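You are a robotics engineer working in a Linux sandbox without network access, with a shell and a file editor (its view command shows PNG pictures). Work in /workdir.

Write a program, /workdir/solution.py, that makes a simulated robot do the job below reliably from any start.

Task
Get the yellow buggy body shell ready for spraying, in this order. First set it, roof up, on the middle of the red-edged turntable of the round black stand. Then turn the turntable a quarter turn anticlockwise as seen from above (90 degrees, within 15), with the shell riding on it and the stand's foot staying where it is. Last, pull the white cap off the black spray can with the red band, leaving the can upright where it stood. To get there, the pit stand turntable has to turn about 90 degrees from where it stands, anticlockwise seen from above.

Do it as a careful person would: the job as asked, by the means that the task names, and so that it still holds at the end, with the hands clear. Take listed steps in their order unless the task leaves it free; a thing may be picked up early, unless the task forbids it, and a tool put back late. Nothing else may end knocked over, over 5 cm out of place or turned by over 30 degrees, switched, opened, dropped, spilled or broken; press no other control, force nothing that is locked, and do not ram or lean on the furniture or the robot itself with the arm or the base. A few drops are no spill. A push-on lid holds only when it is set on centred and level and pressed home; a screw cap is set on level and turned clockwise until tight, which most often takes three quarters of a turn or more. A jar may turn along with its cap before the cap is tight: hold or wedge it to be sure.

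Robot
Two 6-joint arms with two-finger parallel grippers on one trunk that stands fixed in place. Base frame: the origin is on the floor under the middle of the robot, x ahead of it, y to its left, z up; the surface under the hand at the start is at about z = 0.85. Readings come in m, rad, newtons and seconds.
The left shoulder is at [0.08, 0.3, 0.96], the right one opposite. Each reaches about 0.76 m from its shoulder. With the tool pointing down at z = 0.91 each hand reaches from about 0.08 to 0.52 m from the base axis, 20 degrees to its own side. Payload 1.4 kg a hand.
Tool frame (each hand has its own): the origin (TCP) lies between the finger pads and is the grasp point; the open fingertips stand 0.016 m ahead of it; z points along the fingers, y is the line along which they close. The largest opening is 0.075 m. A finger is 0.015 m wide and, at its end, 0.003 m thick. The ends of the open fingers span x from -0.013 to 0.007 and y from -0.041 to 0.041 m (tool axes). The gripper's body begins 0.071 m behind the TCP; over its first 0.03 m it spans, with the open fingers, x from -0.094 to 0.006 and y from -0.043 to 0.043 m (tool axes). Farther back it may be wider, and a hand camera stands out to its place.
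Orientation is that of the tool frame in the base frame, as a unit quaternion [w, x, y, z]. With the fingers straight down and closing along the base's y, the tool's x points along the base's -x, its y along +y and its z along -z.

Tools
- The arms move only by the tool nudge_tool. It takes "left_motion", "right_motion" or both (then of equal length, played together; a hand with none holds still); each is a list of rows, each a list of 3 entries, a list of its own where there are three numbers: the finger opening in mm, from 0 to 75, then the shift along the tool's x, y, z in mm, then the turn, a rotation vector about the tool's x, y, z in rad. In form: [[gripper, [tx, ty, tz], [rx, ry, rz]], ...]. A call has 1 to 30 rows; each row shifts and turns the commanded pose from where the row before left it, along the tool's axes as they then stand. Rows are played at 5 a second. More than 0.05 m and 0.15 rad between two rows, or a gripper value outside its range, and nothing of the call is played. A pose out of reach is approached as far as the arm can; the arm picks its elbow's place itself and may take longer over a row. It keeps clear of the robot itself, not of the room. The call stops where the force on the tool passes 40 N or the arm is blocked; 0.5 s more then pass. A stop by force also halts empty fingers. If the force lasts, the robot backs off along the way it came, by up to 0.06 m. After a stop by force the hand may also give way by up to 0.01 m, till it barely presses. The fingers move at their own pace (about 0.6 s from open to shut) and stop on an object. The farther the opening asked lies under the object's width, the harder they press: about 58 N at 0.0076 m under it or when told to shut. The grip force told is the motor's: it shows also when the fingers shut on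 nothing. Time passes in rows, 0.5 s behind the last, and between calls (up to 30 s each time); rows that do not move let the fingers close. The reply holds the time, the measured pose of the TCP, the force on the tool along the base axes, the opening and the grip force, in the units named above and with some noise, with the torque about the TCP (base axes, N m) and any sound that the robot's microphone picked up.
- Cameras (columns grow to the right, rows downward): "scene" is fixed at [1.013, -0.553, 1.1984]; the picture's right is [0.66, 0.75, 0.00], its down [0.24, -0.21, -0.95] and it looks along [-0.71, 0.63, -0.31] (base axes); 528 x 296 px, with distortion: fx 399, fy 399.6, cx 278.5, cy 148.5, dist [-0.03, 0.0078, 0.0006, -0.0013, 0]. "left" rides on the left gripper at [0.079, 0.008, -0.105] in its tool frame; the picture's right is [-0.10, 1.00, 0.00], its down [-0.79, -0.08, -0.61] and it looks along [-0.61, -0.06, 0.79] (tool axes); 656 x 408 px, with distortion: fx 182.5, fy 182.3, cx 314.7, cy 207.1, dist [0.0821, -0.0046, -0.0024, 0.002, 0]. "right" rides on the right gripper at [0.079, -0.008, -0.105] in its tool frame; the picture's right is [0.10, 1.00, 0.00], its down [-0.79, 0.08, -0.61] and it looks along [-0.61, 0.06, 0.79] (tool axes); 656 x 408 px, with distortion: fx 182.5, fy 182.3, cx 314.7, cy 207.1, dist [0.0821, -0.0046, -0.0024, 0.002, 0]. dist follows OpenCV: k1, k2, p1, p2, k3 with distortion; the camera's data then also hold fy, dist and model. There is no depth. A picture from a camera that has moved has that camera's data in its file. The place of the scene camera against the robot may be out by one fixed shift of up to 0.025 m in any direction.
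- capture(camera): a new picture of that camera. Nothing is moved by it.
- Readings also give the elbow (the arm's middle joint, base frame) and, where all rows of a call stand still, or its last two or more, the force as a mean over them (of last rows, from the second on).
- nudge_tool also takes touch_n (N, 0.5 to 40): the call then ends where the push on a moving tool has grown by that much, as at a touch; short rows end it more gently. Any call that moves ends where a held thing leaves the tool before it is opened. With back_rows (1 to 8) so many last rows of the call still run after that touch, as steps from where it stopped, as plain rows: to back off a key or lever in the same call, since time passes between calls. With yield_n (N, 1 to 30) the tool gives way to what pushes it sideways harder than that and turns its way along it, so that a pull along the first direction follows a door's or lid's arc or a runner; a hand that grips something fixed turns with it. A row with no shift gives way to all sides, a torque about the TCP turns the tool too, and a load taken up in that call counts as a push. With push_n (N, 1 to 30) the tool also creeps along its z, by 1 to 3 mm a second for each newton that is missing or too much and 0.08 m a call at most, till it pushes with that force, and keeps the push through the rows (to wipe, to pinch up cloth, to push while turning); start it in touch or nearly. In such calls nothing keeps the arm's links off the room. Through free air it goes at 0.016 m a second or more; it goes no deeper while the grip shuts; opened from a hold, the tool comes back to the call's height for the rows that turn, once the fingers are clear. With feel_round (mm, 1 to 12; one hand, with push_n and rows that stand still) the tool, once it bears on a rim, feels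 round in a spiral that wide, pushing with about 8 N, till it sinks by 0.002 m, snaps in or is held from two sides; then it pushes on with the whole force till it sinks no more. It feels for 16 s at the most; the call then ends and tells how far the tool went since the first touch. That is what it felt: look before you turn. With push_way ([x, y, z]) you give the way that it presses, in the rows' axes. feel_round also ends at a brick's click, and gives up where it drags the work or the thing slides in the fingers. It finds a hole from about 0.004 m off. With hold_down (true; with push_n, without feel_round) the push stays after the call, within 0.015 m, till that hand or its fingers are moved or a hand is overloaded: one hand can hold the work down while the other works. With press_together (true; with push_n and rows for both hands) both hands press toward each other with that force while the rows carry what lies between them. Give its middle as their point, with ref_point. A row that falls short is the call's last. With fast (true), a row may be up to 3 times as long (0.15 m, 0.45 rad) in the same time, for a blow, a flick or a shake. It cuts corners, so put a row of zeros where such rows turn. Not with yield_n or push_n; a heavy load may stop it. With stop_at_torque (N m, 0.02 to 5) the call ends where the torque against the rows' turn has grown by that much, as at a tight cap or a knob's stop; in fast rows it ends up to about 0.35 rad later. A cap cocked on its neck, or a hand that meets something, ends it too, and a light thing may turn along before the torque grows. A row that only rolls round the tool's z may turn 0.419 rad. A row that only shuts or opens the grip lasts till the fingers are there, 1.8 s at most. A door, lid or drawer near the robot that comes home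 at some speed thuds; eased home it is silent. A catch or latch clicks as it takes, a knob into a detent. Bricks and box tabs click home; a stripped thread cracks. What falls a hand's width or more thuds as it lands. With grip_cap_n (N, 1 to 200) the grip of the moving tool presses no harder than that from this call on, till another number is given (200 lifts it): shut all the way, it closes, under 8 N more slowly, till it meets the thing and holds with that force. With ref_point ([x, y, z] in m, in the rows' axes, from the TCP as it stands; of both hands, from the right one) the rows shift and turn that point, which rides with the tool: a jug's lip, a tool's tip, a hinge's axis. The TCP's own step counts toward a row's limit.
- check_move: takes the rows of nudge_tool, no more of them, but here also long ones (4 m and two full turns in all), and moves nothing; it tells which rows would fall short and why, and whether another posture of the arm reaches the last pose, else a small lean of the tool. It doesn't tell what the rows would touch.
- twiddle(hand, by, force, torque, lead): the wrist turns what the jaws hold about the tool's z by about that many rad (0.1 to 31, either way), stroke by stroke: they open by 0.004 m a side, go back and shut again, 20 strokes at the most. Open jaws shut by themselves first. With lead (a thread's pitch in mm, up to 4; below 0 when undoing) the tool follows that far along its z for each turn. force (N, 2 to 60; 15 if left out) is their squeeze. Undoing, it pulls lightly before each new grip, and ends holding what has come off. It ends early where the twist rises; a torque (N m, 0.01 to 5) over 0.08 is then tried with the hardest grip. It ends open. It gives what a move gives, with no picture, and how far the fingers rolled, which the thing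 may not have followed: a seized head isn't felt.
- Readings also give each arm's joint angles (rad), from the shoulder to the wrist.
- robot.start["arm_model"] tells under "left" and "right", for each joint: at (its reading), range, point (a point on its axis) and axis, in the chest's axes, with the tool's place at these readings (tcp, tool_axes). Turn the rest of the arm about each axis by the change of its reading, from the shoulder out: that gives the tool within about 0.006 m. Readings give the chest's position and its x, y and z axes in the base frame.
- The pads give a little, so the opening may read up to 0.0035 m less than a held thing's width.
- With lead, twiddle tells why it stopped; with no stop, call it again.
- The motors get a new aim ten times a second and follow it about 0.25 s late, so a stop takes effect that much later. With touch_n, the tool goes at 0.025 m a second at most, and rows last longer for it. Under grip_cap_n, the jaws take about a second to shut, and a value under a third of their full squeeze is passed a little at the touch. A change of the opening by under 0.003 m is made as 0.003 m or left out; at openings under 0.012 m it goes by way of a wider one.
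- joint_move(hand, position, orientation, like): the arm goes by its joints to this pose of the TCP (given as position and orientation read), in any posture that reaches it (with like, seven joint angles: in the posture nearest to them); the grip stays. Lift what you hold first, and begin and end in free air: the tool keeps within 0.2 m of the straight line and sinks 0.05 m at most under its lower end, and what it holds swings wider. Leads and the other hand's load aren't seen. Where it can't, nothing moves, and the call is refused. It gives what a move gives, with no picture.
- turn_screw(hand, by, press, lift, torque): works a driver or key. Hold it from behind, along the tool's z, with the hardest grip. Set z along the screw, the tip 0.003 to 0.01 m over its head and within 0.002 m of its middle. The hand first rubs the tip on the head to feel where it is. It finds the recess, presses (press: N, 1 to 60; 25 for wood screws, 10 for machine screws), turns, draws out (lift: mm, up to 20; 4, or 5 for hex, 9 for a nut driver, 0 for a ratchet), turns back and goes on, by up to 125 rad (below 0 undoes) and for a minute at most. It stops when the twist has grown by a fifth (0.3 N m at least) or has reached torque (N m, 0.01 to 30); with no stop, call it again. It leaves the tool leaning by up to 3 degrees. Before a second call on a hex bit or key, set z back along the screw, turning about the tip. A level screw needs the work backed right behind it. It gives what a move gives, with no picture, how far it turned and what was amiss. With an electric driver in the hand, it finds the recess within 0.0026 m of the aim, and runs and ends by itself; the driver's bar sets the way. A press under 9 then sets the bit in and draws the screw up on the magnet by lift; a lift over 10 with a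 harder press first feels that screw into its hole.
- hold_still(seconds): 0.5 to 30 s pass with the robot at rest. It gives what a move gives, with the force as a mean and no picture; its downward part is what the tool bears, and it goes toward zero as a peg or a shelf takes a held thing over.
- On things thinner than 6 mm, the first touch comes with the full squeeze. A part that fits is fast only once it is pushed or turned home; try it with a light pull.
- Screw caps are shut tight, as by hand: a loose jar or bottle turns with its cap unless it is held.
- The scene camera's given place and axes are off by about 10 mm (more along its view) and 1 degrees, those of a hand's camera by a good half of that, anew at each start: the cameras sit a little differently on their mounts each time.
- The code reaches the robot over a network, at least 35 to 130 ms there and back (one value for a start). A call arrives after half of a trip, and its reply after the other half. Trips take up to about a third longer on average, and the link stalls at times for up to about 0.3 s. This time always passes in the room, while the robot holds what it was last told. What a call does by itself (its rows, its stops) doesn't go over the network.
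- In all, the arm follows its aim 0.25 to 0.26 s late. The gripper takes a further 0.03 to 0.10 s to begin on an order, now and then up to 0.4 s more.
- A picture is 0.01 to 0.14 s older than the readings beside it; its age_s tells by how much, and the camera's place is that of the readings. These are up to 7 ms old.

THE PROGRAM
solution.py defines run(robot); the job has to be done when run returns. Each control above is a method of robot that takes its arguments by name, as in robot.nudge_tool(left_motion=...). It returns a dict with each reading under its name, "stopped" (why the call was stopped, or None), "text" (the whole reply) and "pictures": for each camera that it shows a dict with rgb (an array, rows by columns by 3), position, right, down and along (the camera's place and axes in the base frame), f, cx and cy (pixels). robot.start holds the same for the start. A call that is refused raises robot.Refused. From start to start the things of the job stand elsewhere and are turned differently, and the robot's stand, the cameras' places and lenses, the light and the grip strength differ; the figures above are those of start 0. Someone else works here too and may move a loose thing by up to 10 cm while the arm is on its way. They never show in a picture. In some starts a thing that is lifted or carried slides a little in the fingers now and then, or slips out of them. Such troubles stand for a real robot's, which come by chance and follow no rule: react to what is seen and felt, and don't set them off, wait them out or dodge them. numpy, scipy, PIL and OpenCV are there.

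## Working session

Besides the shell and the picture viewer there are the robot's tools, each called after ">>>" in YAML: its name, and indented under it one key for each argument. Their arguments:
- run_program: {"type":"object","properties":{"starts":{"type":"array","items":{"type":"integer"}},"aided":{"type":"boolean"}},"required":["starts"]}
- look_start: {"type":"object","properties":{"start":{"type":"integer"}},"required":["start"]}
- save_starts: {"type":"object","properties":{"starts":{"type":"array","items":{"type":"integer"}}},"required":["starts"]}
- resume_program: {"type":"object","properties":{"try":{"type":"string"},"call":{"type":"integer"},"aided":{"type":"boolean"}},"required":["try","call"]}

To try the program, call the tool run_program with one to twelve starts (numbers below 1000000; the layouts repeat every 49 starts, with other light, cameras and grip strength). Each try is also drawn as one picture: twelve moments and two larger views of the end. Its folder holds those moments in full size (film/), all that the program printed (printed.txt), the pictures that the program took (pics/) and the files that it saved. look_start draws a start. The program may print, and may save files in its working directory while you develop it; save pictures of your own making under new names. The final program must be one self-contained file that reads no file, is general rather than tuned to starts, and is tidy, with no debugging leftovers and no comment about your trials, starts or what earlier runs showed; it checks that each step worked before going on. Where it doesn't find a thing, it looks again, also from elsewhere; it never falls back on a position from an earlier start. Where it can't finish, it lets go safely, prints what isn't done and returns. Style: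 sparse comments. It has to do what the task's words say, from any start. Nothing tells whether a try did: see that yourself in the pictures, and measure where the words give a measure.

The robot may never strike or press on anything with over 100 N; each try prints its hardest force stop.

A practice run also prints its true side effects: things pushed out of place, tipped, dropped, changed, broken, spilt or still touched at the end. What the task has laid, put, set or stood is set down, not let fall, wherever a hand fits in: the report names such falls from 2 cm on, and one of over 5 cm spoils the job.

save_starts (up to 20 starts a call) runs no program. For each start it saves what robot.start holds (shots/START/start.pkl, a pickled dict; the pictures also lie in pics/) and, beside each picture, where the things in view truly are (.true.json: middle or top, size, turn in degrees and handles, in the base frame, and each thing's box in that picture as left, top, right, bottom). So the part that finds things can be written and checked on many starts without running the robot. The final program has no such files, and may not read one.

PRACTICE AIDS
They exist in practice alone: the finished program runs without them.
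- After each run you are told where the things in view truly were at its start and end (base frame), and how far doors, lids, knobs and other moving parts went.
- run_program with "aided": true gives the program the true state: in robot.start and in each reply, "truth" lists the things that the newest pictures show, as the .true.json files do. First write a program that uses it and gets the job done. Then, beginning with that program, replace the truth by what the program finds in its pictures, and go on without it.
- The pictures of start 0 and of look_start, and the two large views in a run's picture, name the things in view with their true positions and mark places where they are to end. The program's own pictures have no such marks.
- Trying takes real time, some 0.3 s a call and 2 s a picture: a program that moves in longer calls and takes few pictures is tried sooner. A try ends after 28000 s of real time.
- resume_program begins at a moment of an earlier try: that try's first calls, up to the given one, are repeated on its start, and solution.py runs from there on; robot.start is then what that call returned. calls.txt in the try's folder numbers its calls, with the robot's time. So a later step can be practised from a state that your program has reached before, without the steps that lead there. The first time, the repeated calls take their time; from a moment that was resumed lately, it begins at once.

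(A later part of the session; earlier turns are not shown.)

```bash
cd /workdir; ls runs | tail -15; wc -l dev/{kin,cam,weave,edges,hand,body,things,arm,bench,plan,dbg,job}.py; cat runs/067_start2029/log.txt | cut -c1-220 | head -150
```

```text
063_start2019
064_start2014
066_start2019
067_start2021
067_start2022
067_start2023
067_start2024
067_start2025
067_start2026
067_start2027
067_start2028
067_start2029
067_start2030
067_start2031
067_start2032
   129 dev/kin.py
    56 dev/cam.py
    68 dev/weave.py
    40 dev/edges.py
    60 dev/hand.py
    34 dev/body.py
   462 dev/things.py
   187 dev/arm.py
   110 dev/bench.py
   364 dev/plan.py
    61 dev/dbg.py
   733 dev/job.py
  2304 total
===== the bench is not surveyed 0.0
#0 look left lev True area 0.045 True miss [-1.8 -0.1  0.9  0.8] dq [ 0.1  0.6  0.2  1.8  0.5 -2. ] [ 8.  -3.3 -1.4]
  spot can [0.5033 0.2424 0.8514] 0.0 
#1 look right lev True area 0.061 True miss [ 0.   0.4  0.6 -0.2] dq [0.4 0.3 0.1 1.9 0.8 0.2] [ 9.  -4.7 -0.1]
  spot can [0.4983 0.2451 0.8527] 0.0 
  fused [0.4988 0.2432]
  spot stand [ 0.5689 -0.0506  0.8499] 1.4 
  spot shell [ 0.5856 -0.405   0.85  ] 27.4 
===== the shell is not set on the turntable 19.5
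#2 look right lev True area 0.055 True miss [ 0.1 -0.4 -0.1 -0.6] dq [-0.1  0.3  0.1  2.   0.9 -0.2] [ 6.6  0.2 -0.2]
  spot stand [ 0.5701 -0.052   0.8497] -0.5 
  spot can [0.5    0.2438 0.8504] -0.0 
  fused [0.4995 0.2432]
#3 look right lev True area 0.089 True miss [-0.1  0.2 -0.3  0.3] dq [0.3 0.3 0.1 1.8 0.8 0. ] [ 5.3 -2.9 -0.2]
  spot shell [ 0.5826 -0.4115  0.85  ] 27.2 
plan [53. 50.] None
#4 look left lev True area 0.046 True miss [-0.9  0.4  0.5  0.8] dq [-0.2  0.6  0.2  2.2  0.8 -1.9] [ 6.8 -6.6 -1.2]
  spot stand [ 0.5689 -0.0507  0.8499] 0.2 
#5 look right lev True area 0.026 True miss [-1.2  0.2 -0.1 -0.6] dq [-0.2  0.4  0.   1.7  0.7 -0.1] [ 6.   0.6 -0.1]
follow share 0.57 shift [-1.2 -0.8  0.3] -0.2
  spot shell [ 0.5819 -0.4128  0.85  ] 27.1 
pinched dz -4.5 right t 50.5 p [ 0.5712 -0.4187  0.888 ] lead [-0.8  1.4 -3.9] F [-0.3 -0.1  0.8] op 0.0452 
skimmed 8.3 right t 55.7 p [ 0.5306 -0.2384  0.8963] lead [-0.8 -0.3  4.9] F [ 7.1 -2.3 -0.8] op 0.043 
TROUBLE the shell slides in the fingers
DUMP 1
#6 look right lev True area 0.080 True miss [ 0.  -0.3 -0.1 -0.3] dq [-0.   0.4  0.   1.7  0.9 -0. ] [ 6.4 -0.1 -0.1]
  spot stand [ 0.5719 -0.0524  0.85  ] 0.2 
  spot can MISS
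#7 look right lev True area 0.099 True miss [-1.7 -0.1 -0.3  0.5] dq [0.2 0.6 0.  1.5 1.  0. ] [ 5.7 -2.2  0.1]
  spot shell [ 0.5393 -0.2285  0.85  ] 78.5 
plan [49. 50.] None
#8 look left lev True area 0.032 True miss [-6.5 -0.6 -0.6  0.6] dq [-0.9  1.6  0.2  0.8  0.4 -2.1] [ 0.8 -9.1 -1. ]
  spot stand [ 0.5744 -0.049   0.8499] -0.5 
#9 look right lev True area 0.035 True miss [ 2.  -0.2 -0.  -0.8] dq [-0.2  0.3  0.1  1.8  0.9 -0.1] [ 6.1  1.1 -0.3]
follow share 0.74 shift [-1.4  0.4  1.8] -0.4
  spot shell [ 0.5386 -0.2298  0.85  ] 78.1 
pinched dz -4.6 right t 95.5 p [ 0.5352 -0.24    0.8879] lead [-0.7 -1.  -3.8] F [-0.8 -0.8  2. ] op 0.0456 
skimmed 10.6 right t 96.8 p [ 0.5336 -0.2397  0.8985] lead [ 0.6 -0.7  2.7] F [-3.3  1.7 -0.8] op 0.0449 
   SEND right 98.9 lead [0. 0. 0.] 0.0 | stopped in row 5 (right hand): the held thing left the tool; the commanded pose is now the measured one
TROUBLE a move was stopped: stopped in row 5 (right hand): the held thing left the tool; the commanded pose is now the measured one
DUMP 2
#10 look right lev True area 0.060 True miss [-1.7  0.1 -0.2  0. ] dq [0.1 0.4 0.1 1.6 1.  0. ] [ 6.3 -0.9 -0.6]
  spot shell [ 0.5388 -0.2193  0.85  ] 76.3 
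#11 look right lev True area 0.080 True miss [ 0.4 -0.2  0.  -0.3] dq [-0.   0.4  0.1  1.7  1.   0. ] [ 6.1 -0.  -0.3]
  spot stand [ 0.5723 -0.0539  0.85  ] 0.1 
  spot can MISS
#12 look right lev True area 0.081 True miss [-2.5  0.1 -0.4  0.5] dq [0.2 0.5 0.1 1.5 1.  0.1] [ 5.7 -2.1 -0.4]
  spot shell [ 0.5397 -0.2216  0.85  ] 76.6 
plan [53. 50.] None
#13 look left lev True area 0.031 True miss [-2.2 -0.3 -0.2  0.3] dq [-1.   1.7  0.2  0.5  0.4 -2.1] [ -3.1 -13.2  -1.1]
  spot stand [ 0.5733 -0.0521  0.8498] 0.6 
#14 look right lev True area 0.026 True miss [ 2.8 -0.3 -0.  -0.8] dq [-0.1  0.3  0.1  1.7  1.  -0.1] [ 6.   0.7 -0.6]
follow share 0.71 shift [-1.5  1.6  2.2] -0.3
  spot shell [ 0.5378 -0.2227  0.85  ] 76.3 
pinched dz -4.6 right t 143.7 p [ 0.534  -0.2341  0.8879] lead [ 0.8 -1.1 -3.7] F [ 1.3 -0.6  1.4] op 0.0439 
skimmed 15.3 right t 145.1 p [ 0.5344 -0.2418  0.9033] lead [ 1.4 -1.6 -2.1] F [-7.7  2.8 -0.2] op 0.0439 
   SEND right 151.5 lead [0. 0. 0.] 0.0 | stopped in row 10 (right hand): the held thing left the tool; the commanded pose is now the measured one
TROUBLE a move was stopped: stopped in row 10 (right hand): the held thing left the tool; the commanded pose is now the measured one
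DUMP 3
   SEND right 152.8 lead [0. 0. 0.] 0.0 | stopped in row 1 (right hand): the held thing left the tool; the commanded pose is now the measured one
#15 look right lev True area 0.051 True miss [-0.6  0.2  0.1  0.5] dq [0.2 0.3 0.1 1.6 1.  0.1] [ 6.9 -1.  -0.7]
  spot shell [ 0.5787 -0.0452  0.902 ] 53.2 
counts [[8, 13], [19, 19]] dyaw 2.3 match 0.62 104
  spot stand [ 0.5698 -0.0479  0.85  ] 0.1 
  spot can [0.4973 0.2465 0.8518] 0.0 
  fused [0.4982 0.2448]
OFFSET [-7.5  5.5]
===== the turntable is not turned 161.1
TURNED 0.6 next 85.4
costs 2.5982211532442983 2.627106320691598 True
push right [ 52. -19. -19. -19.  -4.  11.  11.  11.  11.  11.]
TROUBLE the right arm finds no free way
DUMP 4
#16 look right lev True area 0.059 True miss [ 0.6 -0.2  0.1 -0.5] dq [0.  0.3 0.1 1.7 1.  0. ] [ 6.4  0.2 -0.5]
  spot shell [ 0.58   -0.0483  0.902 ] 52.7 
counts [[7, 7], [16, 17]] dyaw 1.1 match 0.64 107
  spot stand [ 0.5716 -0.0515  0.85  ] -0.3 
  spot can MISS
OFFSET [-7.6  4.7]
TURNED 0.2 next 85.8
costs 3.0405537637681466 3.0906941998801347 True
push right [ 52. -19. -19. -19.  -4.  11.  26.  26.  26.  26.]
TROUBLE the right arm finds no free way
DUMP 5
#17 look right lev True area 0.056 True miss [-3.2  0.3 -0.2 -0.3] dq [0.1 0.1 0.2 1.7 1.  0.1] [ 7.3  0.3 -1.7]
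  spot shell [ 0.5799 -0.0489  0.902 ] 52.3 
counts [[7, 13], [18, 18]] dyaw 2.9 match 0.89 153
  spot stand [ 0.5717 -0.0517  0.85  ] 0.7 
  spot can [0.5034 0.2439 0.8511] -0.0 
  fused [0.501  0.2444]
OFFSET [-7.3  4.8]
TURNED 1.2 next 84.8
costs 2.9600945409418054 2.9932243219947403 True
push right [ 52. -19. -19. -19.  -4.  11.  11.  11.  11.  11.]
TROUBLE the right arm finds no free way
DUMP 6
#18 look right lev True area 0.057 True miss [-2.4  0.2 -0.2 -0.3] dq [0.  0.1 0.3 1.7 1.1 0.1] [ 7.4  0.5 -2.1]
  spot shell [ 0.5812 -0.0499  0.902 ] 51.9 
counts [[6, 13], [18, 18]] dyaw 2.9 match 0.88 159
  spot stand [ 0.5718 -0.0524  0.85  ] 1.7 
  spot can [0.5034 0.2432 0.8511] -0.0 
  fused [0.5023 0.2439]
OFFSET [-7.7  5.8]
TURNED 2.2 next 83.8
costs 2.286890593164589 2.2980974656067397 True
push right [52. -4. -4. -4. -4. -4. 11. 11. 11. 11.]
TROUBLE the right arm finds no free way
DUMP 7
#19 look right lev True area 0.057 True miss [-2.3  0.2 -0.3 -0.2] dq [ 0.1 -0.1  0.3  1.7  1.1  0.2] [ 7.9  0.7 -3. ]
  spot shell [ 0.5809 -0.0496  0.902 ] 52.2 
counts [[8, 13], [18, 19]] dyaw 1.1 match 0.89 158
  spot stand [ 0.572  -0.0523  0.85  ] 2.6 
  spot can [0.5036 0.2433 0.8511] -0.0 
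  fused [0.503  0.2437]
OFFSET [-7.6  5.4]
TURNED 3.1 next 82.9
costs 2.494673365041016 2.5175530652964064 True
push right [52. -4. -4. -4. -4. 11. 11. 11. 11. 11.]
TROUBLE the right arm finds no free way
DUMP 8
#20 look right lev True area 0.066 True miss [-0.2  0.2  0.1  0.5] dq [ 0.1 -0.   0.3  1.7  1.   0.2] [ 7.8 -0.2 -2.6]
  leaning 1.2 0
follow share 0.55 shift [-0.3  0.5 -0.2] -0.2
  spot shell [ 0.5803 -0.0496  0.902 ] 52.0 
counts [[7, 8], [19, 19]] dyaw 0.0 match 0.81 81
  spot stand [ 0.571  -0.0509  0.85  ] 2.4 
  spot can [0.5005 0.2428 0.8522] 0.0 
  fused [0.502  0.2439]
OFFSET [-6.8  6.5]
TURNED 2.9 next 83.1
costs 1.8934544873675814 1.9023519152922717 True
push right [52. -4. -4. -4. -4. -4. -4. -4. -4. -4.]
TROUBLE the right arm finds no free way
DUMP 9
#21 look right lev True area 0.056 True miss [-2.1  0.2 -0.2 -0.3] dq [ 0.1 -0.1  0.4  1.7  1.1  0.2] [ 8.   0.3 -3.4]
  spot shell [ 0.5806 -0.0494  0.902 ] 52.2 
counts [[8, 12], [17, 19]] dyaw 0.6 match 0.89 155
  spot stand [ 0.5714 -0.0522  0.85  ] 2.9 
  spot can [0.5031 0.2432 0.8511] -0.0 
  fused [0.5026 0.2437]
OFFSET [-7.8  5.6]
TURNED 3.4 next 82.6
costs 2.3796600888386683 2.402464566884132 True
push right [52. -4. -4. -4. -4. 11. 11. 11. 11. 11.]
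TROUBLE the right arm finds no free way
DUMP 10
#22 look right lev True area 0.057 True miss [-1.2  0.1 -0.1  0. ] dq [ 0.1 -0.1  0.4  1.7  1.1  0.2] [ 8.1  0.3 -3.4]
  spot shell [ 0.5814 -0.0498  0.902 ] 52.1 
counts [[9, 13], [17, 19]] dyaw 0.6 match 0.89 165
  spot stand [ 0.5719 -0.0526  0.85  ] 3.1 
```

```bash
cd /workdir; cat dev/job.py
```

```text
CABIN_WIDTH = 0.044
SHELL_GRIP, DRAG_GRIP, CAN_GRIP, CAP_GRIP, CAN_WEIGHT = 14, 9, 40, 25, 3.0
LOOKOUTS = [(0.3, 0.25), (0.23, -0.1, 0.5), (0.42, 0.0), (0.42, 0.55), (0.3, -0.3), (0.47, 0.85)]


class Job:
    def __init__(self, robot):
        latest = dict(robot.start)
        self.robot, self.bench = robot, Bench()
        self.left, self.right = Arm(robot, "left", latest), Arm(robot, "right", latest)
        self.left.other, self.right.other = self.right, self.left
        self.things = self.bench.things
        self.agreeing = [self.right]
        self.loads = {}
        self.unturned = self.seat = self.can_home = self.can_spread = None
        self.pushed = self.cap_off = False
        self.ridden_from = np.inf

    # Moving and looking

    def check(self, stopped):
        if stopped:
            raise Failed(f"a move was stopped: {stopped}")

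    def travel(self, arm, goal):
        load = self.loads.get(arm.side)
        for _ in range(3):
            self.check(arm.go(*route(self.bench, arm, goal, load and load[:2]), step=0.03, turn=0.12))
            if apart(arm.command, arm.reading())[0] > 0.025:
                arm.command = arm.reading()
            if apart(arm.pose(), goal)[0] < 0.03:
                return
        raise Failed(f"the {arm.side} hand does not get to its place")

    def arrive(self, arm, T, **options):
        if arm.settle(T, **options) > 0.01:
            raise Failed(f"the {arm.side} hand does not get to its place")

    def lookout(self, arm, reach, inward, tilt=0.65):
        """A pose above everything on the bench, from which the hand's camera looks over it."""
        heading = inward * -np.sign(arm.kin.base[1])
        return aim(arm.kin.base * [1, 1, 0] + reach * rotz(heading)[:, 0] + UP * (TABLE + 0.26), tilt, heading)

    def park(self, arm):
        self.travel(arm, self.lookout(arm, 0.27, -0.2))

    def look(self, arm, calibrate=False):
        sight = arm.look(calibrate)
        self.bench.note(sight, keep=arm in self.agreeing)
        say('look', arm.side, 'lev', sight.levelled, f'area {arm.dbg[0]:.3f}', arm.dbg[1], 'miss', (arm.dbg_miss * [1000, 57.3, 57.3, 57.3]).round(1), 'dq', np.degrees(np.delete(arm.offsets, 2)).round(1), (arm.shift * 1000).round(1))
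        return sight

    def on_stand(self):
        return "shell" in self.things and self.things["shell"][2, 3] > TABLE + PAD_Z - 0.005 and not self.leans()

    def leans(self):
        return self.things["shell"][2, 2] < 0.999

    def spot(self, sight, name):
        """Finds a thing in a picture and notes its pose."""
        T = {"shell": self.spot_shell, "stand": self.spot_stand, "can": partial(find_can, capped=not self.cap_off)}[name](sight)
        dbg_spot(self, name, T)
        if T is not None:
            self.things[name] = T if name == "shell" else lying([*T[:2, 3], yaw(T)], TABLE)
            self.bench.eyes[name] = sight.pose[:3, 3]
            if name == "can":
                to = (T - sight.pose)[:2, 3]
                self.can_spread = 0.004 ** 2 * np.eye(2) + 0.01 * (to @ to) * np.outer(to, to)
        return T is not None

    def glimpse_can(self, sight):
        """Weighs a chance view of the can against earlier ones: from afar, its bearing is much surer than its distance."""
        known, spread = self.things.get("can"), self.can_spread
        seen = self.spot(sight, "can")
        if seen and known is not None:
            miss, weight = (known - self.things["can"])[:2, 3], np.linalg.inv(spread + self.can_spread)
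            if miss @ weight @ miss < 25:
                self.things["can"] = shifted(self.things["can"], [*self.can_spread @ weight @ miss, 0])
                self.can_spread = self.can_spread @ weight @ spread + 0.003 ** 2 * np.eye(2)
            say('  fused', self.things["can"][:2, 3].round(4))
        return seen

    def spot_shell(self, sight):
        """The shell on the mat, on the turntable or leaning on it, whichever fits the picture best."""
        best, known, P = (0, None), self.things.get("shell"), self.things.get("stand")
        for z, likely in zip([TABLE + PAD_Z, TABLE][::1 if self.on_stand() else -1], (0.1, 0)):
            if best[0] < 1.55 and (z == TABLE or P is not None):
                score, S = find_shell(sight, z)
                borne = S is not None and (z == TABLE or from_plate(apply(inv(P) @ S, [-BALANCE, 0, -0.005])) < 0.005)
                if borne and score + likely > best[0]:
                    best = (score + likely, lying([*S[:2, 3], yaw(S)], z))
        if best[0] < 1.55 and P is not None:
            score, S = find_leaning_shell(sight, P)
            say('  leaning', round(score, 2), round(best[0], 2))
            if S is not None and score > best[0] + 0.05:
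                best = (score, S if score > 1.55 else None)
        if best[1] is None and known is not None:
            return self.follow_shell(sight, 0.45)
        return best[1]

    def follow_shell(self, sight, least):
        """The shell's pose if the picture shows it about where it is thought to be, or else None."""
        S = self.things["shell"]
        F, share = track_shell(sight, S, sigma=LOOSE_FIT) if self.leans() else track_shell(sight, S)
        say('follow share', round(share, 2), 'shift', (1000 * (inv(S) @ F)[:3, 3]).round(1), np.degrees(yaw(inv(S) @ F)).round(1))
        if share < least or across(F, S) > 0.015 or abs(yaw(inv(S) @ F)) > 0.15:
            return None
        return F if self.leans() else lying([*F[:2, 3], yaw(F)], S[2, 3])

    def spot_stand(self, sight):
        P, S = self.things.get("stand"), self.things.get("shell")
        F = self.follow_stand(sight) if P is not None and S is not None and across(S, P) < 0.13 else None
        if F is None:
            F = find_stand(sight)
        # The turntable looks the same after half a turn.
        return F if F is None or P is None or np.cos(yaw(F) - yaw(P)) > 0 else F @ frame(rotz(np.pi))

    def follow_stand(self, sight):
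        """The stand's pose from what the shell leaves bare of it."""
        S, P, riding = self.things["shell"], self.things["stand"], self.on_stand()
        turn = yaw(S) - self.seat if riding and self.seat is not None else yaw(P)
        sight = copy(sight)
        sight.cover(HULL + WING, S)
        guesses = [lying([*T[:2, 3], turn], TABLE) for T in [P] + [S @ frame(p=[-BALANCE, 0, 0])] * int(riding)]
        F, counts = max((fit_stand(sight, T, (8, 6, 4, 3)) for T in guesses), key=lambda fit: fit[1][:, 0].sum())
        if counts[1, 0] < 6 and not riding:
            return None
        P = lying([*F[:2, 3], turn], TABLE) if counts[1, 0] >= 6 else guesses[0]
        F, match, area = fit_plate(sight, P)
        more = yaw(inv(P) @ F)
        say('counts', counts.tolist(), 'dyaw', np.degrees(more).round(1), 'match', round(match, 2), round(area))
        if match > 0.75 and area > 40:
            P = P @ frame(rotz(more if abs(more) > 0.1 else more / 2))
        self.seat = yaw(S) - yaw(P) if riding else None
        return P

    def search(self, name):
        """Looks over the bench from one high place after another until the thing is seen."""
        for place, arm in product(LOOKOUTS, [self.right, self.left][::-1 if name == "can" else 1]):
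            self.travel(arm, self.lookout(arm, *place))
            found = self.spot(self.look(arm, calibrate=True), name)
            if place != LOOKOUTS[0]:
                self.park(arm)
            if found:
                return
        raise Failed(f"the {name} was not found")

    def locate(self, arm, name, heading=None, tilt=0.7, beside=(), busy=(), **coming):
        """Measures a thing from near by, with those beside it in view; gives the picture that did it."""
        tried = []
        for _ in range(8):
            if name not in self.things or len(tried) == 3:
                self.search(name)
                tried = []
            before = self.things[name]
            views = vantages(self.bench.changed(**coming), arm, (name, *beside), heading, tilt, busy)
            views = views or vantages(self.bench, arm, [name], heading, tilt, busy)
            views = [V for V in views if all(apart(V, U)[0] > 0.07 for U in tried)]
            if not views:
                break
            self.travel(arm, views[0])
            sight = self.look(arm, calibrate=True)
            if not self.spot(sight, name) or not sight.levelled:
                tried.append(views[0])
            elif across(before, self.things[name]) < 0.04 and sight.shows(sight.project(outline(name, self.things[name])[:, :3])).mean() > 0.9:
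                return sight
        raise Failed(f"the {name} could not be measured")

    def align_left(self, name, *args, **options):
        """Measures a thing with the left hand, and makes that hand's places agree with the right one's there."""
        arm, T = self.left, self.things[name]
        sight = self.locate(arm, name, *args, **options)
        shift = (T - self.things[name])[:3, 3]
        if np.linalg.norm(shift) > 0.04:
            raise Failed(f"the {name} is no longer where it was seen")
        arm.shift += shift
        sight.pose, self.things[name], self.agreeing = shifted(sight.pose, shift), T, [self.right, arm]
        self.bench.note(sight)

    def look_round(self, arm, name, plan):
        """Gives the first plan that comes up while the hand looks at the mat round a thing from one side after another."""
        found, outward = plan(), arm.outward(self.things[name][:3, 3])
        for side in (0, -0.7, 0.7):
            if found is None:
                for V in vantages(self.bench, arm, [name], outward + side, 0.3)[:1]:
                    self.travel(arm, raised(V, 0.04) if arm.room(raised(V, 0.04)) > 0.05 else V)
                    self.look(arm)
                    found = plan()
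        return found

    def rise(self, arm):
        """Lifts the hand from its start. Where the bench reaches behind it, the can may stand there, so it swings outward first."""
        side, shoulder, T = np.sign(arm.kin.base[1]), frame(p=arm.kin.base), raised(arm.pose(), 0.03)
        self.bench.note(arm.first_sight, keep=False)
        path = [T]
        if T[0, 3] - MAT_X[arm.first_sight.bare.any(1)].min(initial=1) > 0.08 and not self.bench.doubt:
            swung = [shoulder @ frame(rotz(side * a)) @ inv(shoulder) @ T for a in np.arange(0.05, 0.21 - side * arm.outward(T[:3, 3]), 0.025)]
            path = [U for U in swung if self.bench.gap(arm.balls(U, OPEN)) > 0.02] or path
        self.check(arm.go(*path, step=0.015))
        self.check(arm.go(*leg(arm, path[-1], self.lookout(arm, 0.25, -side * arm.outward(path[-1][:3, 3]))), step=0.03, turn=0.12))

    def survey(self):
        for arm in (self.left, self.right):
            if arm.pose()[2, 3] < TABLE + 0.2:
                self.rise(arm)
        for arm in (self.left, self.right):
            self.travel(arm, self.lookout(arm, *LOOKOUTS[0]))
            sight = self.look(arm, calibrate=True)
            self.glimpse_can(sight)
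        self.spot(sight, "stand")
        self.spot(sight, "shell")
        self.park(self.left)
        for name in ("can", "stand", "shell"):
            if name not in self.things:
                self.search(name)

    # The shell

    def can_is_near(self):
        return across(self.things["can"], self.things["stand"]) < 0.21

    def measure_stand(self):
        near = self.can_is_near()
        sight = self.locate(self.right, "stand", beside=["can"] * int(near))
        if not self.glimpse_can(sight) and near:
            self.locate(self.right, "can", tilt=0.9)
        if self.unturned is None or not self.pushed and across(self.unturned, self.things["stand"]) > 0.02:
            self.unturned = self.things["stand"]

    def measure_load(self):
        """Measures the shell and, if it lies on the turntable, the stand in what the shell leaves bare of it."""
        sight = self.locate(self.right, "shell", beside=["stand"] * int(self.on_stand()))
        if not self.on_stand():
            self.ridden_from = np.inf
            return
        self.spot(sight, "stand")
        self.glimpse_can(sight)
        self.ridden_from = min(self.ridden_from, self.turned())
        say('OFFSET', (1000 * (inv(self.things["shell"]) @ self.things["stand"])[:2, 3]).round(1))
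        dbg_offset(self)

    def is_set(self, within):
        """Whether the shell lies on the middle of the turntable, and so that a finger gets at the turntable's edge."""
        S, P = self.things["shell"], self.things["stand"]
        centred = self.on_stand() and across(S @ frame(p=[-0.007, 0, 0]), P) < within
        return centred and turning_room(self.bench.changed(can=None), self.right, self.left, S, self.next_turn()) is not None

    def set_shell(self):
        bench, right, left = self.bench, self.right, self.left
        for k in range(7):
            expected = self.on_stand()
            if not expected:
                self.measure_stand()
            self.measure_load()
            if self.is_set(0.0085 + 0.0005 * k + 0.002 * bench.doubt):
                return
            if expected and not self.on_stand():
                continue
            angle = self.next_turn()
            plan = plan_shell(bench, right, left, angle)
            if plan is None:
                dbg_dump(self)
                free = self.look_round(right, "shell", lambda: plan_shell(bench.changed(can=None), right, left, angle))
                if free is None:
                    break
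                plan = free if free[1] else plan_shell(bench, right, left, angle)
                if plan is None:
                    H, D = free[0]
                    self.clear_can(D, angle, right.balls(D @ H, OPEN))
                    continue
            carry, drag = plan
            say('plan', carry and (np.degrees([tilt_of(carry[0]), yaw(carry[1])]).round()), drag and 'drag')
            if carry:
                self.carry_shell(*carry)
            else:
                self.drag_shell(drag)
        raise Failed("the shell could not be set on the middle of the turntable")

    def pinch_shell(self, G, force, deeper):
        """Comes down on the cabin and shuts the hand."""
        arm, S = self.right, self.things["shell"]
        over = lambda G, height: shifted(G, height * S[:3, 2])
        self.travel(arm, over(G, HOVER))
        F = self.follow_shell(self.look(arm), 0.4)
        dbg_spot(self, 'shell', F)
        if F is None:
            raise Failed("the shell is no longer where it was seen")
        self.things["shell"], self.seat, G = F, None, F @ inv(S) @ G
        arm.settle(over(G, HOVER * 0.8), within=0.002, tries=2)
        self.check(arm.push_on(over(G, 0.006), step=0.008))
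        self.arrive(arm, G)
        # The cabin narrows toward its roof, where the fingers slide off.
        for depth in (deeper, deeper + 0.005):
            if depth > deeper:
                arm.fingers(70)
            arm.settle(over(G, -depth), within=0.001, tries=2)
            width = arm.fingers(0, rest=6, grip_cap_n=force)
< truncated lines 298-419 >
....things["stand"], angle), shell=None, stand=None) > 0.001
            (cost, path), (other_cost, _) = plan(right), plan(left)
            say('costs', cost, other_cost, free)
            if not free or min(cost, other_cost) > POOR_PUSH:
                dbg_dump(self)
                self.clear_can(self.things["shell"], angle)
            elif cost < min(other_cost + 12, POOR_PUSH):
                self.push_plate(right, path)
            else:
                self.park(right)
                self.align_left("shell", beside=["stand"])
                self.push_plate(left, plan(left)[1])
                self.park(left)
            self.measure_load()
        if not self.on_stand() or abs(self.turned() - QUARTER) > np.radians(12):
            raise Failed(f"the turntable stands at {np.degrees(self.turned()):.0f} degrees")

    def push_plate(self, arm, path):
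        if path is None:
            raise Failed(f"the {arm.side} hand finds no way to turn the turntable")
        say('push', arm.side, np.degrees([tilt_of(path[0])] + [heading_of(T) for T in path]).round())
        arm.fingers(0, grip_cap_n=200)
        self.travel(arm, raised(path[0], HOVER + 0.01) if arm.room(raised(path[0], HOVER + 0.01)) > 0 else raised(path[0], HOVER))
        S, P, sight = self.things["shell"], self.things["stand"], self.look(arm)
        turn = frame(rotz(wrap(np.arctan2(*(path[-2] - P)[1::-1, 3]) - np.arctan2(*(path[1] - P)[1::-1, 3]))))
        shown = track_shell(sight, S)[1] > 0.3
        sight.cover(HULL + WING, S)
        Q, counts = fit_stand(sight, P, (10, 7, 5, 3, 3))
        say('  hover', shown, counts.tolist(), (1000 * (Q - P)[:2, 3]).round(1))
        if counts[1, 0] >= 8 and across(Q, P) < 0.01:
            path = [shifted(T, (Q - P)[:3, 3] * [1, 1, 0]) for T in path]
        elif not shown:
            raise Failed("the stand is no longer where it was seen")
        self.pushed = True
        arm.settle(raised(path[0], 0.03), within=0.002, tries=2)
        self.check(arm.push_on(raised(path[0], 0.004), step=0.008))
        arm.settle(path[0], tries=2)
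        for T in path[1:-1]:
            self.check(arm.push_on(T, step=0.004, turn=0.06))
            arm.settle(T, tries=1)
            dbg_push(self, arm, T)
        self.things["shell"], self.things["stand"] = P @ turn @ inv(P) @ S, P @ turn
        self.check(arm.push_on(path[-1], step=0.005))
        arm.settle(path[-1], within=0.003, tries=1)
        self.check(arm.push_on(raised(path[-1], HOVER), step=0.01))
        self.travel(arm, raised(backed(path[-1], 0.07), 0.05))
        arm.fingers(75)

    # The can

    def face_can(self, arm, H):
        """Brings the open hand before the can, to where it sees it between its fingers; gives the hold's pose."""
        C = self.things["can"]
        self.travel(arm, backed(C @ H, STANDOFF))
        for _ in range(3):
            arm.settle(backed(C @ H, STANDOFF), within=0.002, tries=2)
            F = track_can(self.look(arm), C, not self.cap_off)
            if F is None or across(F, self.things["can"]) > 0.025:
                raise Failed("the can is no longer where it was seen")
            before, C = C, frame(p=apply(F, UP * H[2, 3]) * [1, 1, 0] + UP * TABLE)
            dbg_spot(self, 'can', C)
            say('track', (1000 * (C - before)[:2, 3]).round(1), 'lean', np.degrees(F[:2, 2]).round(1))
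            if across(C, before) < 0.004:
                break
        return C @ H

    def take(self, arm, G, force):
        arm.settle(backed(G, 0.05), within=0.002, tries=2)
        for distance in (0.03, 0.012, 0):
            self.check(arm.push_on(backed(G, distance), step=0.006))
        self.arrive(arm, G, tries=2)
        width = arm.fingers(0, rest=4, grip_cap_n=force)
        st(arm, 'took')
        if not 0.058 < width < 0.071:
            raise Failed("the fingers missed the can")

    def take_can(self, H):
        arm = self.left
        G = self.face_can(arm, H)
        self.take(arm, G, CAN_GRIP)
        arm.shift[:2] += (self.things["can"] @ H - G)[:2, 3]
        self.loads["left"] = ("can", inv(arm.pose()) @ self.things["can"], None)

    def move_can(self, M):
        """Lifts the held can a little and stands it at M."""
        arm, G = self.left, self.left.pose()
        goal = shifted(G, (M - self.things["can"])[:3, 3])
        self.check(arm.send([arm.kin.bearing(arm.as_read(raised(G, 0.012)), UP * CAN_WEIGHT)], step=0.006))
        arm.settle(raised(G, 0.012), within=0.003, tries=3)
        st(arm, 'can up')
        dbg_can(self)
        self.check(arm.push_on(raised(goal, 0.012), step=0.006))
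        arm.settle(raised(goal, 0.008), within=0.002, tries=2)
        st(arm, 'can over')
        dbg_can(self)
        self.things["can"] = M
        self.check(arm.go(goal, step=0.004))
        arm.settle(raised(goal, -0.001), tries=2)
        st(arm, 'can down')
        dbg_can(self)

    def withdraw(self, arm):
        """Opens the hand and draws it straight back from the can."""
        self.loads.pop(arm.side, None)
        G = arm.pose()
        arm.fingers(75)
        # The fingers are only a little wider than the can, and the soft joints stray as they change their way.
        for distance in (0.003, 0.007, 0.012, 0.018, 0.025, 0.035, 0.05, STANDOFF):
            self.check(arm.push_on(backed(G, distance), step=0.008))
            say('  back', distance, (1000 * (inv(G) @ arm.pose())[:3, 3]).round(1))
        dbg_can(self)

    def locate_can_left(self):
        self.align_left("can", self.left.outward(self.things["can"][:3, 3]) - 0.9, 0.9)

    def shift_can(self, *wishes):
        """Stands the can at the nearest free place that meets a wish, the first one if it can be met."""
        bench, arm, C = self.bench, self.left, self.things["can"]
        self.park(self.right)
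        self.locate_can_left()
        places = lambda: (M for meets in wishes for M in can_shifts(bench, C) if meets(M) and can_holds(bench, arm, C, M))
        M = self.look_round(arm, "can", lambda: next(places(), None))
        if M is None:
            dbg_dump(self)
            raise Failed("the can is in the way or out of reach, and there is no other place for it")
        say('SHIFT', (M - C)[:2, 3])
        self.carry_can(M)
        self.park(arm)
        self.locate(self.right, "can", tilt=0.9)

    def carry_can(self, M):
        arm, C = self.left, self.things["can"]
        holds = can_holds(self.bench, arm, C, M)
        if not holds:
            raise Failed("the left hand cannot take the can")
        self.take_can(min(holds, key=lambda t: abs(wrap(heading_of(t[1]) - arm.outward(C[:3, 3]) + 0.6)) - 20 * t[0] + 0.5 * self.bench.whim())[1])
        if self.can_home is None:
            self.can_home = C
        self.move_can(M)
        self.withdraw(arm)

    def clear_can(self, D, angle, *more):
        """Stands the can out of the way of the shell at D, as it turns by this angle, and of the hand that turns it."""
        bench = self.bench
        needed = turning_room(bench.changed(can=None), self.right, self.left, D, angle)
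        gap = lambda M: bench.things_gap(np.vstack([needed, *more]), can=M, shell=None, stand=None)
        if needed is None:
            raise Failed("the hands find no way to turn the turntable")
        self.locate(self.right, "can", tilt=0.9)
        if gap(self.things["can"]) < 0.015:
            self.shift_can(lambda M: gap(M) > 0.025, lambda M: gap(M) > 0.016)

    def pull_cap(self):
        bench, left, right = self.bench, self.left, self.right
        if self.cap_off:
            return
        self.locate(right, "can", right.outward(self.things["can"][:3, 3]) + 0.3, 0.9)
        plan = lambda C, *steepest: plan_uncap(bench, left, right, C, self.things["can"] if self.can_home is None else self.can_home, *steepest)
        if plan(self.things["can"]) is None:
            self.shift_can(lambda M: plan(M, 1.3), lambda M: plan(M, 1.4), plan)
        holds = plan(self.things["can"])
        if holds is None:
            dbg_dump(self)
            raise Failed("the hands cannot both reach the can")
        self.locate_can_left()
        say('holds', np.degrees([heading_of(holds[0]), heading_of(holds[1]), tilt_of(holds[1])]).round())
        H = self.face_can(right, holds[1])
        self.take_can(holds[0])
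        self.take(right, H, CAP_GRIP)
        H = right.pose()
        self.pop_cap()
        self.loads["right"] = ("cap", inv(H) @ frame(p=[*H[:2, 3], TABLE + CAP_Z[0]]), None)
        # The cap's rim has to clear the nozzle before the hand draws back.
        right.settle(right.reaching(raised(H, 0.05)), within=0.006, tries=3)
        st(right, 'cap lifted')
        self.check(right.push_on(backed(right.pose(), STANDOFF), step=0.012))
        st(right, 'cap up')
        self.put_cap()
        self.park(right)
        if self.can_home is not None:
            self.move_can(self.can_home)
        self.withdraw(left)

    def pop_cap(self):
        """The left hand bears the can down while the right one pulls the cap and rocks it."""
        left, right = self.left, self.right
        L, R, rest = left.reading(), right.reading(), left.command
        axis = rotz(heading_of(R))[:, 0]
        stopped = None
        for rock in (0, 0.08, -0.08, 0.14, -0.14, 0.2, -0.2, 0.27, -0.27):
            # A command that leads the hand by much more than 0.05 m at a light load counts as a blocked arm.
            if stopped or not rock:
                press = left.bearing(L, -13 * UP, 0.05 if stopped else 0.085)
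                stopped = left.send([press], step=0.01, turn=0.04, rest=2)
                st(left, 'press')
            B = right.bearing(R, 5 * UP, 0.048)
            stopped = stopped or right.send([frame(rot(axis * rock) @ B[:3, :3], B[:3, 3])], step=0.01, turn=0.04, rest=2)
            st(right, f'pull {rock} {"pop" in right.latest["text"]}')
            self.cap_off = bool(right.reading()[2, 3] - R[2, 3] > 0.015 + left.reading()[2, 3] - L[2, 3] and right.opening() > 0.05)
            if self.cap_off or right.opening() < 0.05:
                break
        if not self.cap_off:
            right.send([R], step=0.01)
        left.send([rest], step=0.01)
        dbg_can(self)
        if not self.cap_off:
            raise Failed("the cap did not come off")

    def put_cap(self):
        """Sets the cap down rim first; where the hand has to lean less than it did, the cap swings level in a light grip."""
        arm = self.right
        H = inv(self.loads["right"][1])
        C, G = self.things["can"], self.left.pose()
        places = [C] if self.can_home is None else spaced(C, self.can_home, 0.03, 1) + [C]
        busy = [self.left.balls(backed(shifted(G, (M - C)[:3, 3]), d), OPEN) for M in places for d in (0, STANDOFF)]
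        T = plan_cap_place(self.bench, arm, H[2, 3], np.vstack(busy + [outline("can", M) for M in places]))
        ahead = rotz(heading_of(T))[:, 0]
        rim = T[:3, 3] + CAN_RADIUS * ahead - UP * H[2, 3]
        arc = [frame(T[:3, :3], rim + rot(a * np.cross(UP, ahead)) @ (T[:3, 3] - rim)) for a in np.linspace(tilt_of(H) - tilt_of(T), 0, 4)]
        self.travel(arm, raised(arc[0], 0.035))
        self.look(arm)
        dbg_can(self)
        arm.settle(raised(arc[0], 0.015), within=0.003, tries=2)
        self.check(arm.push_on(raised(arc[0], 0.002), step=0.005))
        arm.fingers(0, grip_cap_n=4)
        arm.push_on(*arc[1:], step=0.003)
        arm.settle(raised(T, -0.002), tries=2)
        st(arm, 'cap down')
        dbg_can(self)
        self.loads.pop("right")
        self.things["cap"] = raised(frame(p=T[:3, 3]), -H[2, 3])
        arm.fingers(75)
        self.check(arm.push_on(raised(arm.pose(), 0.06), step=0.01))
        dbg_can(self)

    def restore_can(self):
        """Sees that the can stands upright where it stood, and stands it there if it does not."""
        for _ in range(3):
            self.park(self.left)
            self.locate(self.right, "can", tilt=0.9)
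            if self.can_home is None or across(self.things["can"], self.can_home) < 0.02:
                return
            self.park(self.right)
            self.locate_can_left()
            self.carry_can(self.can_home)
        raise Failed("the can is not back at its place")

    # The whole

    def review(self):
        self.measure_load()
        if not self.is_set(0.016) or abs(self.turned() - QUARTER) > np.radians(13):
            self.turn_plate()

    def let_go(self):
        """Sets down what the hands hold and draws them back."""
        for arm in (self.right, self.left):
            name, held, home = self.loads.get(arm.side, (None,) * 3)
            holding = name is not None and arm.fingers(0, rest=4) > 0.025
            if name == "cap" and holding:
                self.put_cap()
            elif name == "shell":
                if holding:
                    self.travel(arm, raised(home, 0.025))
                    arm.settle(raised(home, 0.007), tries=3)
                    arm.settle(home, tries=2)
                self.release_shell()
            elif name == "can":
                C = arm.pose() @ held
                self.things["can"] = frame(p=[*C[:2, 3], TABLE])
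                if holding:
                    arm.go(raised(arm.pose(), TABLE - C[2, 3]), step=0.004)
                self.withdraw(arm)
            elif "can" in self.things and across(arm.pose(), self.things["can"]) < 0.05:
                self.withdraw(arm)
            else:
                self.loads.pop(arm.side, None)
                arm.fingers(75)

    def leave(self):
        self.let_go()
        self.park(self.left)
        self.park(self.right)

    def attempt(self, step, tries=10):
        for failures in range(tries):
            self.bench.doubt = min(failures, 1)
            try:
                if failures:
                    self.let_go()
                return step()
            except (Failed, self.robot.Refused) as trouble:
                say('TROUBLE', trouble)
                print('TROUBLE', trouble)
                dbg_dump(self)
                if failures == tries - 1:
                    raise


def run(robot):
    job = Job(robot)
    steps = [("the bench is not surveyed", job.survey), ("the shell is not set on the turntable", job.set_shell),
             ("the turntable is not turned", job.turn_plate), ("the cap is not off the can", job.pull_cap),
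             ("the can is not seen upright at its place", job.restore_can), ("the shell is not seen in place at the end", job.review)]
    try:
        while steps:
            say('=====', steps[0][0], job.right.latest['time_s'])
            job.attempt(steps[0][1])
            steps.pop(0)
    except (Failed, robot.Refused) as trouble:
        print(f"Not finished ({trouble}): " + "; ".join(text for text, _ in steps))
    try:
        job.attempt(job.leave, 3)
    except (Failed, robot.Refused) as trouble:
        print(f"The hands are not drawn back ({trouble})")
```

```bash
cd /workdir; sed -n 296,422p dev/job.py
```

```text
            arm.settle(over(G, -depth), within=0.001, tries=2)
            width = arm.fingers(0, rest=6, grip_cap_n=force)
            st(arm, f'pinched dz {1000 * (arm.pose() - G)[2, 3]:.1f}')
            if width > CABIN_WIDTH - 0.003:
                break
        if not 0.03 < width < 0.06:
            raise Failed("the fingers missed the cabin")
        H = inv(self.things["shell"]) @ arm.pose()
        askew = np.clip(wrap(2 * heading_of(H)) / 2, -ALIGNING, ALIGNING)
        self.things["shell"] = self.things["shell"] @ lying([*H[:2, 3], askew], 0) @ frame(p=[-H[0, 3], 0, 0])
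        self.loads["right"] = ("shell", inv(arm.pose()) @ self.things["shell"], arm.pose())

    def release_shell(self):
        arm = self.right
        S = arm.pose() @ self.loads.pop("right")[1]
        self.things["shell"] = lying([*S[:2, 3], yaw(S)], TABLE + PAD_Z * (S[2, 3] > TABLE + PAD_Z / 2))
        arm.fingers(75)
        self.check(arm.push_on(arm.reaching(raised(arm.pose(), HOVER)), step=0.01))

    def drag_shell(self, path):
        arm = self.right
        self.pinch_shell(path[0], DRAG_GRIP, 0.008)
        rise = min(arm.pose()[2, 3] - path[0][2, 3], 0)
        stopped = arm.push_on(*(raised(T, rise - 0.002) for T in path), step=0.008, turn=0.05)
        if not stopped:
            arm.settle(raised(path[-1], rise), within=0.003, tries=2)
        st(arm, 'dragged')
        self.release_shell()

    def skim_shell(self, path):
        """Carries the held shell through these poses just over the mat."""
        arm, width = self.right, self.right.opening()
        held = self.loads["right"][1]
        self.check(arm.push_on(raised(arm.pose(), SKIM_HEIGHT), *(T @ inv(held) for T in path), turn=0.12))
        self.loads["right"] = ("shell", held, raised(path[-1], -SKIM_HEIGHT) @ inv(held))
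        st(arm, f'skimmed {1000 * (arm.pose() @ held)[2, 3] - 850:.1f}')
        if arm.opening() < width - 0.002:
            raise Failed("the shell slides in the fingers")

    def carry_shell(self, H, D):
        arm, G = self.right, self.things["shell"] @ H
        name, other = ("shell", "stand") if self.on_stand() else ("stand", "shell")
        # A shell that slips from high up, or while half over the turntable, may fall on its roof: it stays low and then comes lengthwise.
        over = raised(D, CARRY_HEIGHT)
        beside = run_up(self.bench, arm, H, over) if self.things["shell"][2, 3] == TABLE else None
        low = [] if beside is None else low_way(self.bench, arm, H, beside)
        passes = [G, raised(G, 0.07), D @ H, raised(D @ H, 0.07), (over if beside is None else beside) @ H] + [T @ H for T in low[::5]]
        busy = [arm.balls(T, OPEN) for T in passes]
        self.align_left(name, heading_of(D @ H) - QUARTER, beside=[other], busy=busy, shell=raised(D, 0.015))
        self.pinch_shell(G, SHELL_GRIP, 0.002)
        if low:
            self.skim_shell(low)
        G, held = arm.pose(), self.loads["right"][1]
        top = raised(G, TABLE + PAD_Z + CARRY_HEIGHT - apply(G @ held, SHELL_RIM)[:, 2].min())
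        inward = -rotz(arm.outward(G[:3, 3]))[:, 0]
        top = next((T for T in (shifted(top, d * inward) for d in (0, 0.015, 0.03, 0.05)) if arm.room(T) > 0.02), raised(G, HOVER))
        self.check(arm.push_on(raised(G, 0.02), top, step=0.012))
        self.travel(arm, arm.reaching((over if beside is None else beside) @ inv(held)))
        dbg_drop(self, arm.pose(), arm.reaching(over @ inv(held)))
        self.check(arm.push_on(arm.reaching(over @ inv(held))))
        self.look(arm)
        G = self.line_up(D)
        if arm.settle(arm.reaching(raised(G, 0.007)), within=0.001) > 0.005:
            self.park(self.left)
            self.arrive(arm, arm.reaching(raised(G, 0.007)))
        say('above', (1000 * (arm.pose() - G)[:3, 3]).round(1))
        G = arm.reaching(raised(G, -0.002))
        self.check(arm.push_on(G, step=0.003))
        self.arrive(arm, G, within=0.002, tries=1)
        say('down2', (1000 * (arm.pose() - G)[:3, 3]).round(1))
        self.release_shell()
        self.park(self.left)

    def line_up(self, D):
        """Brings the held shell over its place D while the left hand watches from the side; gives the pose that sets it down."""
        arm, P = self.right, self.things["stand"]
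        _, held, home = self.loads["right"]
        for _ in range(3):
            arm.settle(arm.reaching(raised(D @ inv(held), 0.015)), tries=2)
            sight, S = self.look(self.left), arm.pose() @ held
            sight.cover(hand_parts(arm.opening()), arm.pose())
            F, share = track_shell(sight, S, sigma=(0.01, 0.01, 0.003, 0.05, 0.05, 0.05))
            sight.cover(HULL + WING, F)
            Q, counts = fit_stand(sight, P)
            dbg_watch(self, S, F, Q, share, counts)
            if arm.opening() < 0.025 or share < 0.35:
                raise Failed("the shell is not seen in the hand")
            if counts[:, 0].sum() < max(10, 0.4 * counts[:, 1].sum()):
                raise Failed("the stand is no longer where it was seen")
            # A place across the line of sight is surer than one along it. Glare can mislead the fit, so the shell's ends have a vote.
            axes = rotz(np.arctan2(*(S - sight.pose)[1::-1, 3]))
            miss = (F - S - Q + P)[:3, 3] @ axes
            miss[1] += np.median([0, end_offset(sight, F, axes[:, 1]), -end_offset(sight, F, -axes[:, 1])])
            say('  miss', (miss * 1000).round(1))
            miss *= abs(miss) > [0.016, 0.004, np.inf]
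            if not miss.any():
                break
            held = held @ frame(p=axes @ miss @ D[:3, :3])
            self.loads["right"] = ("shell", held, home)
        return D @ inv(held)

    # The turntable

    def turned(self):
        return wrap(yaw(self.things["stand"]) - yaw(self.unturned))

    def next_turn(self):
        """How far to push the turntable now. If it has turned without the shell on it, it first goes back."""
        rest = (QUARTER if min(self.ridden_from, self.turned()) < np.radians(12) else 0) - self.turned()
        return 0 if np.radians(-11) < rest < np.radians(6.5) else rest - np.sign(rest) * COAST

    def turn_plate(self):
        bench, right, left = self.bench, self.right, self.left
        if bench.doubt:
            self.measure_load()
        for _ in range(6):
            if not self.is_set(0.014):
                self.set_shell()
            angle = self.next_turn()
            say('TURNED', np.degrees(self.turned()).round(1), 'next', np.degrees(angle).round(1))
            if not angle:
                return
            plan = lambda arm: plan_push(bench, arm, self.things["stand"], self.things["shell"], angle)
            free = bench.things_gap(sweep(self.things["shell"], self.things["stand"], angle), shell=None, stand=None) > 0.001
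            (cost, path), (other_cost, _) = plan(right), plan(left)
            say('costs', cost, other_cost, free)
            if not free or min(cost, other_cost) > POOR_PUSH:
```

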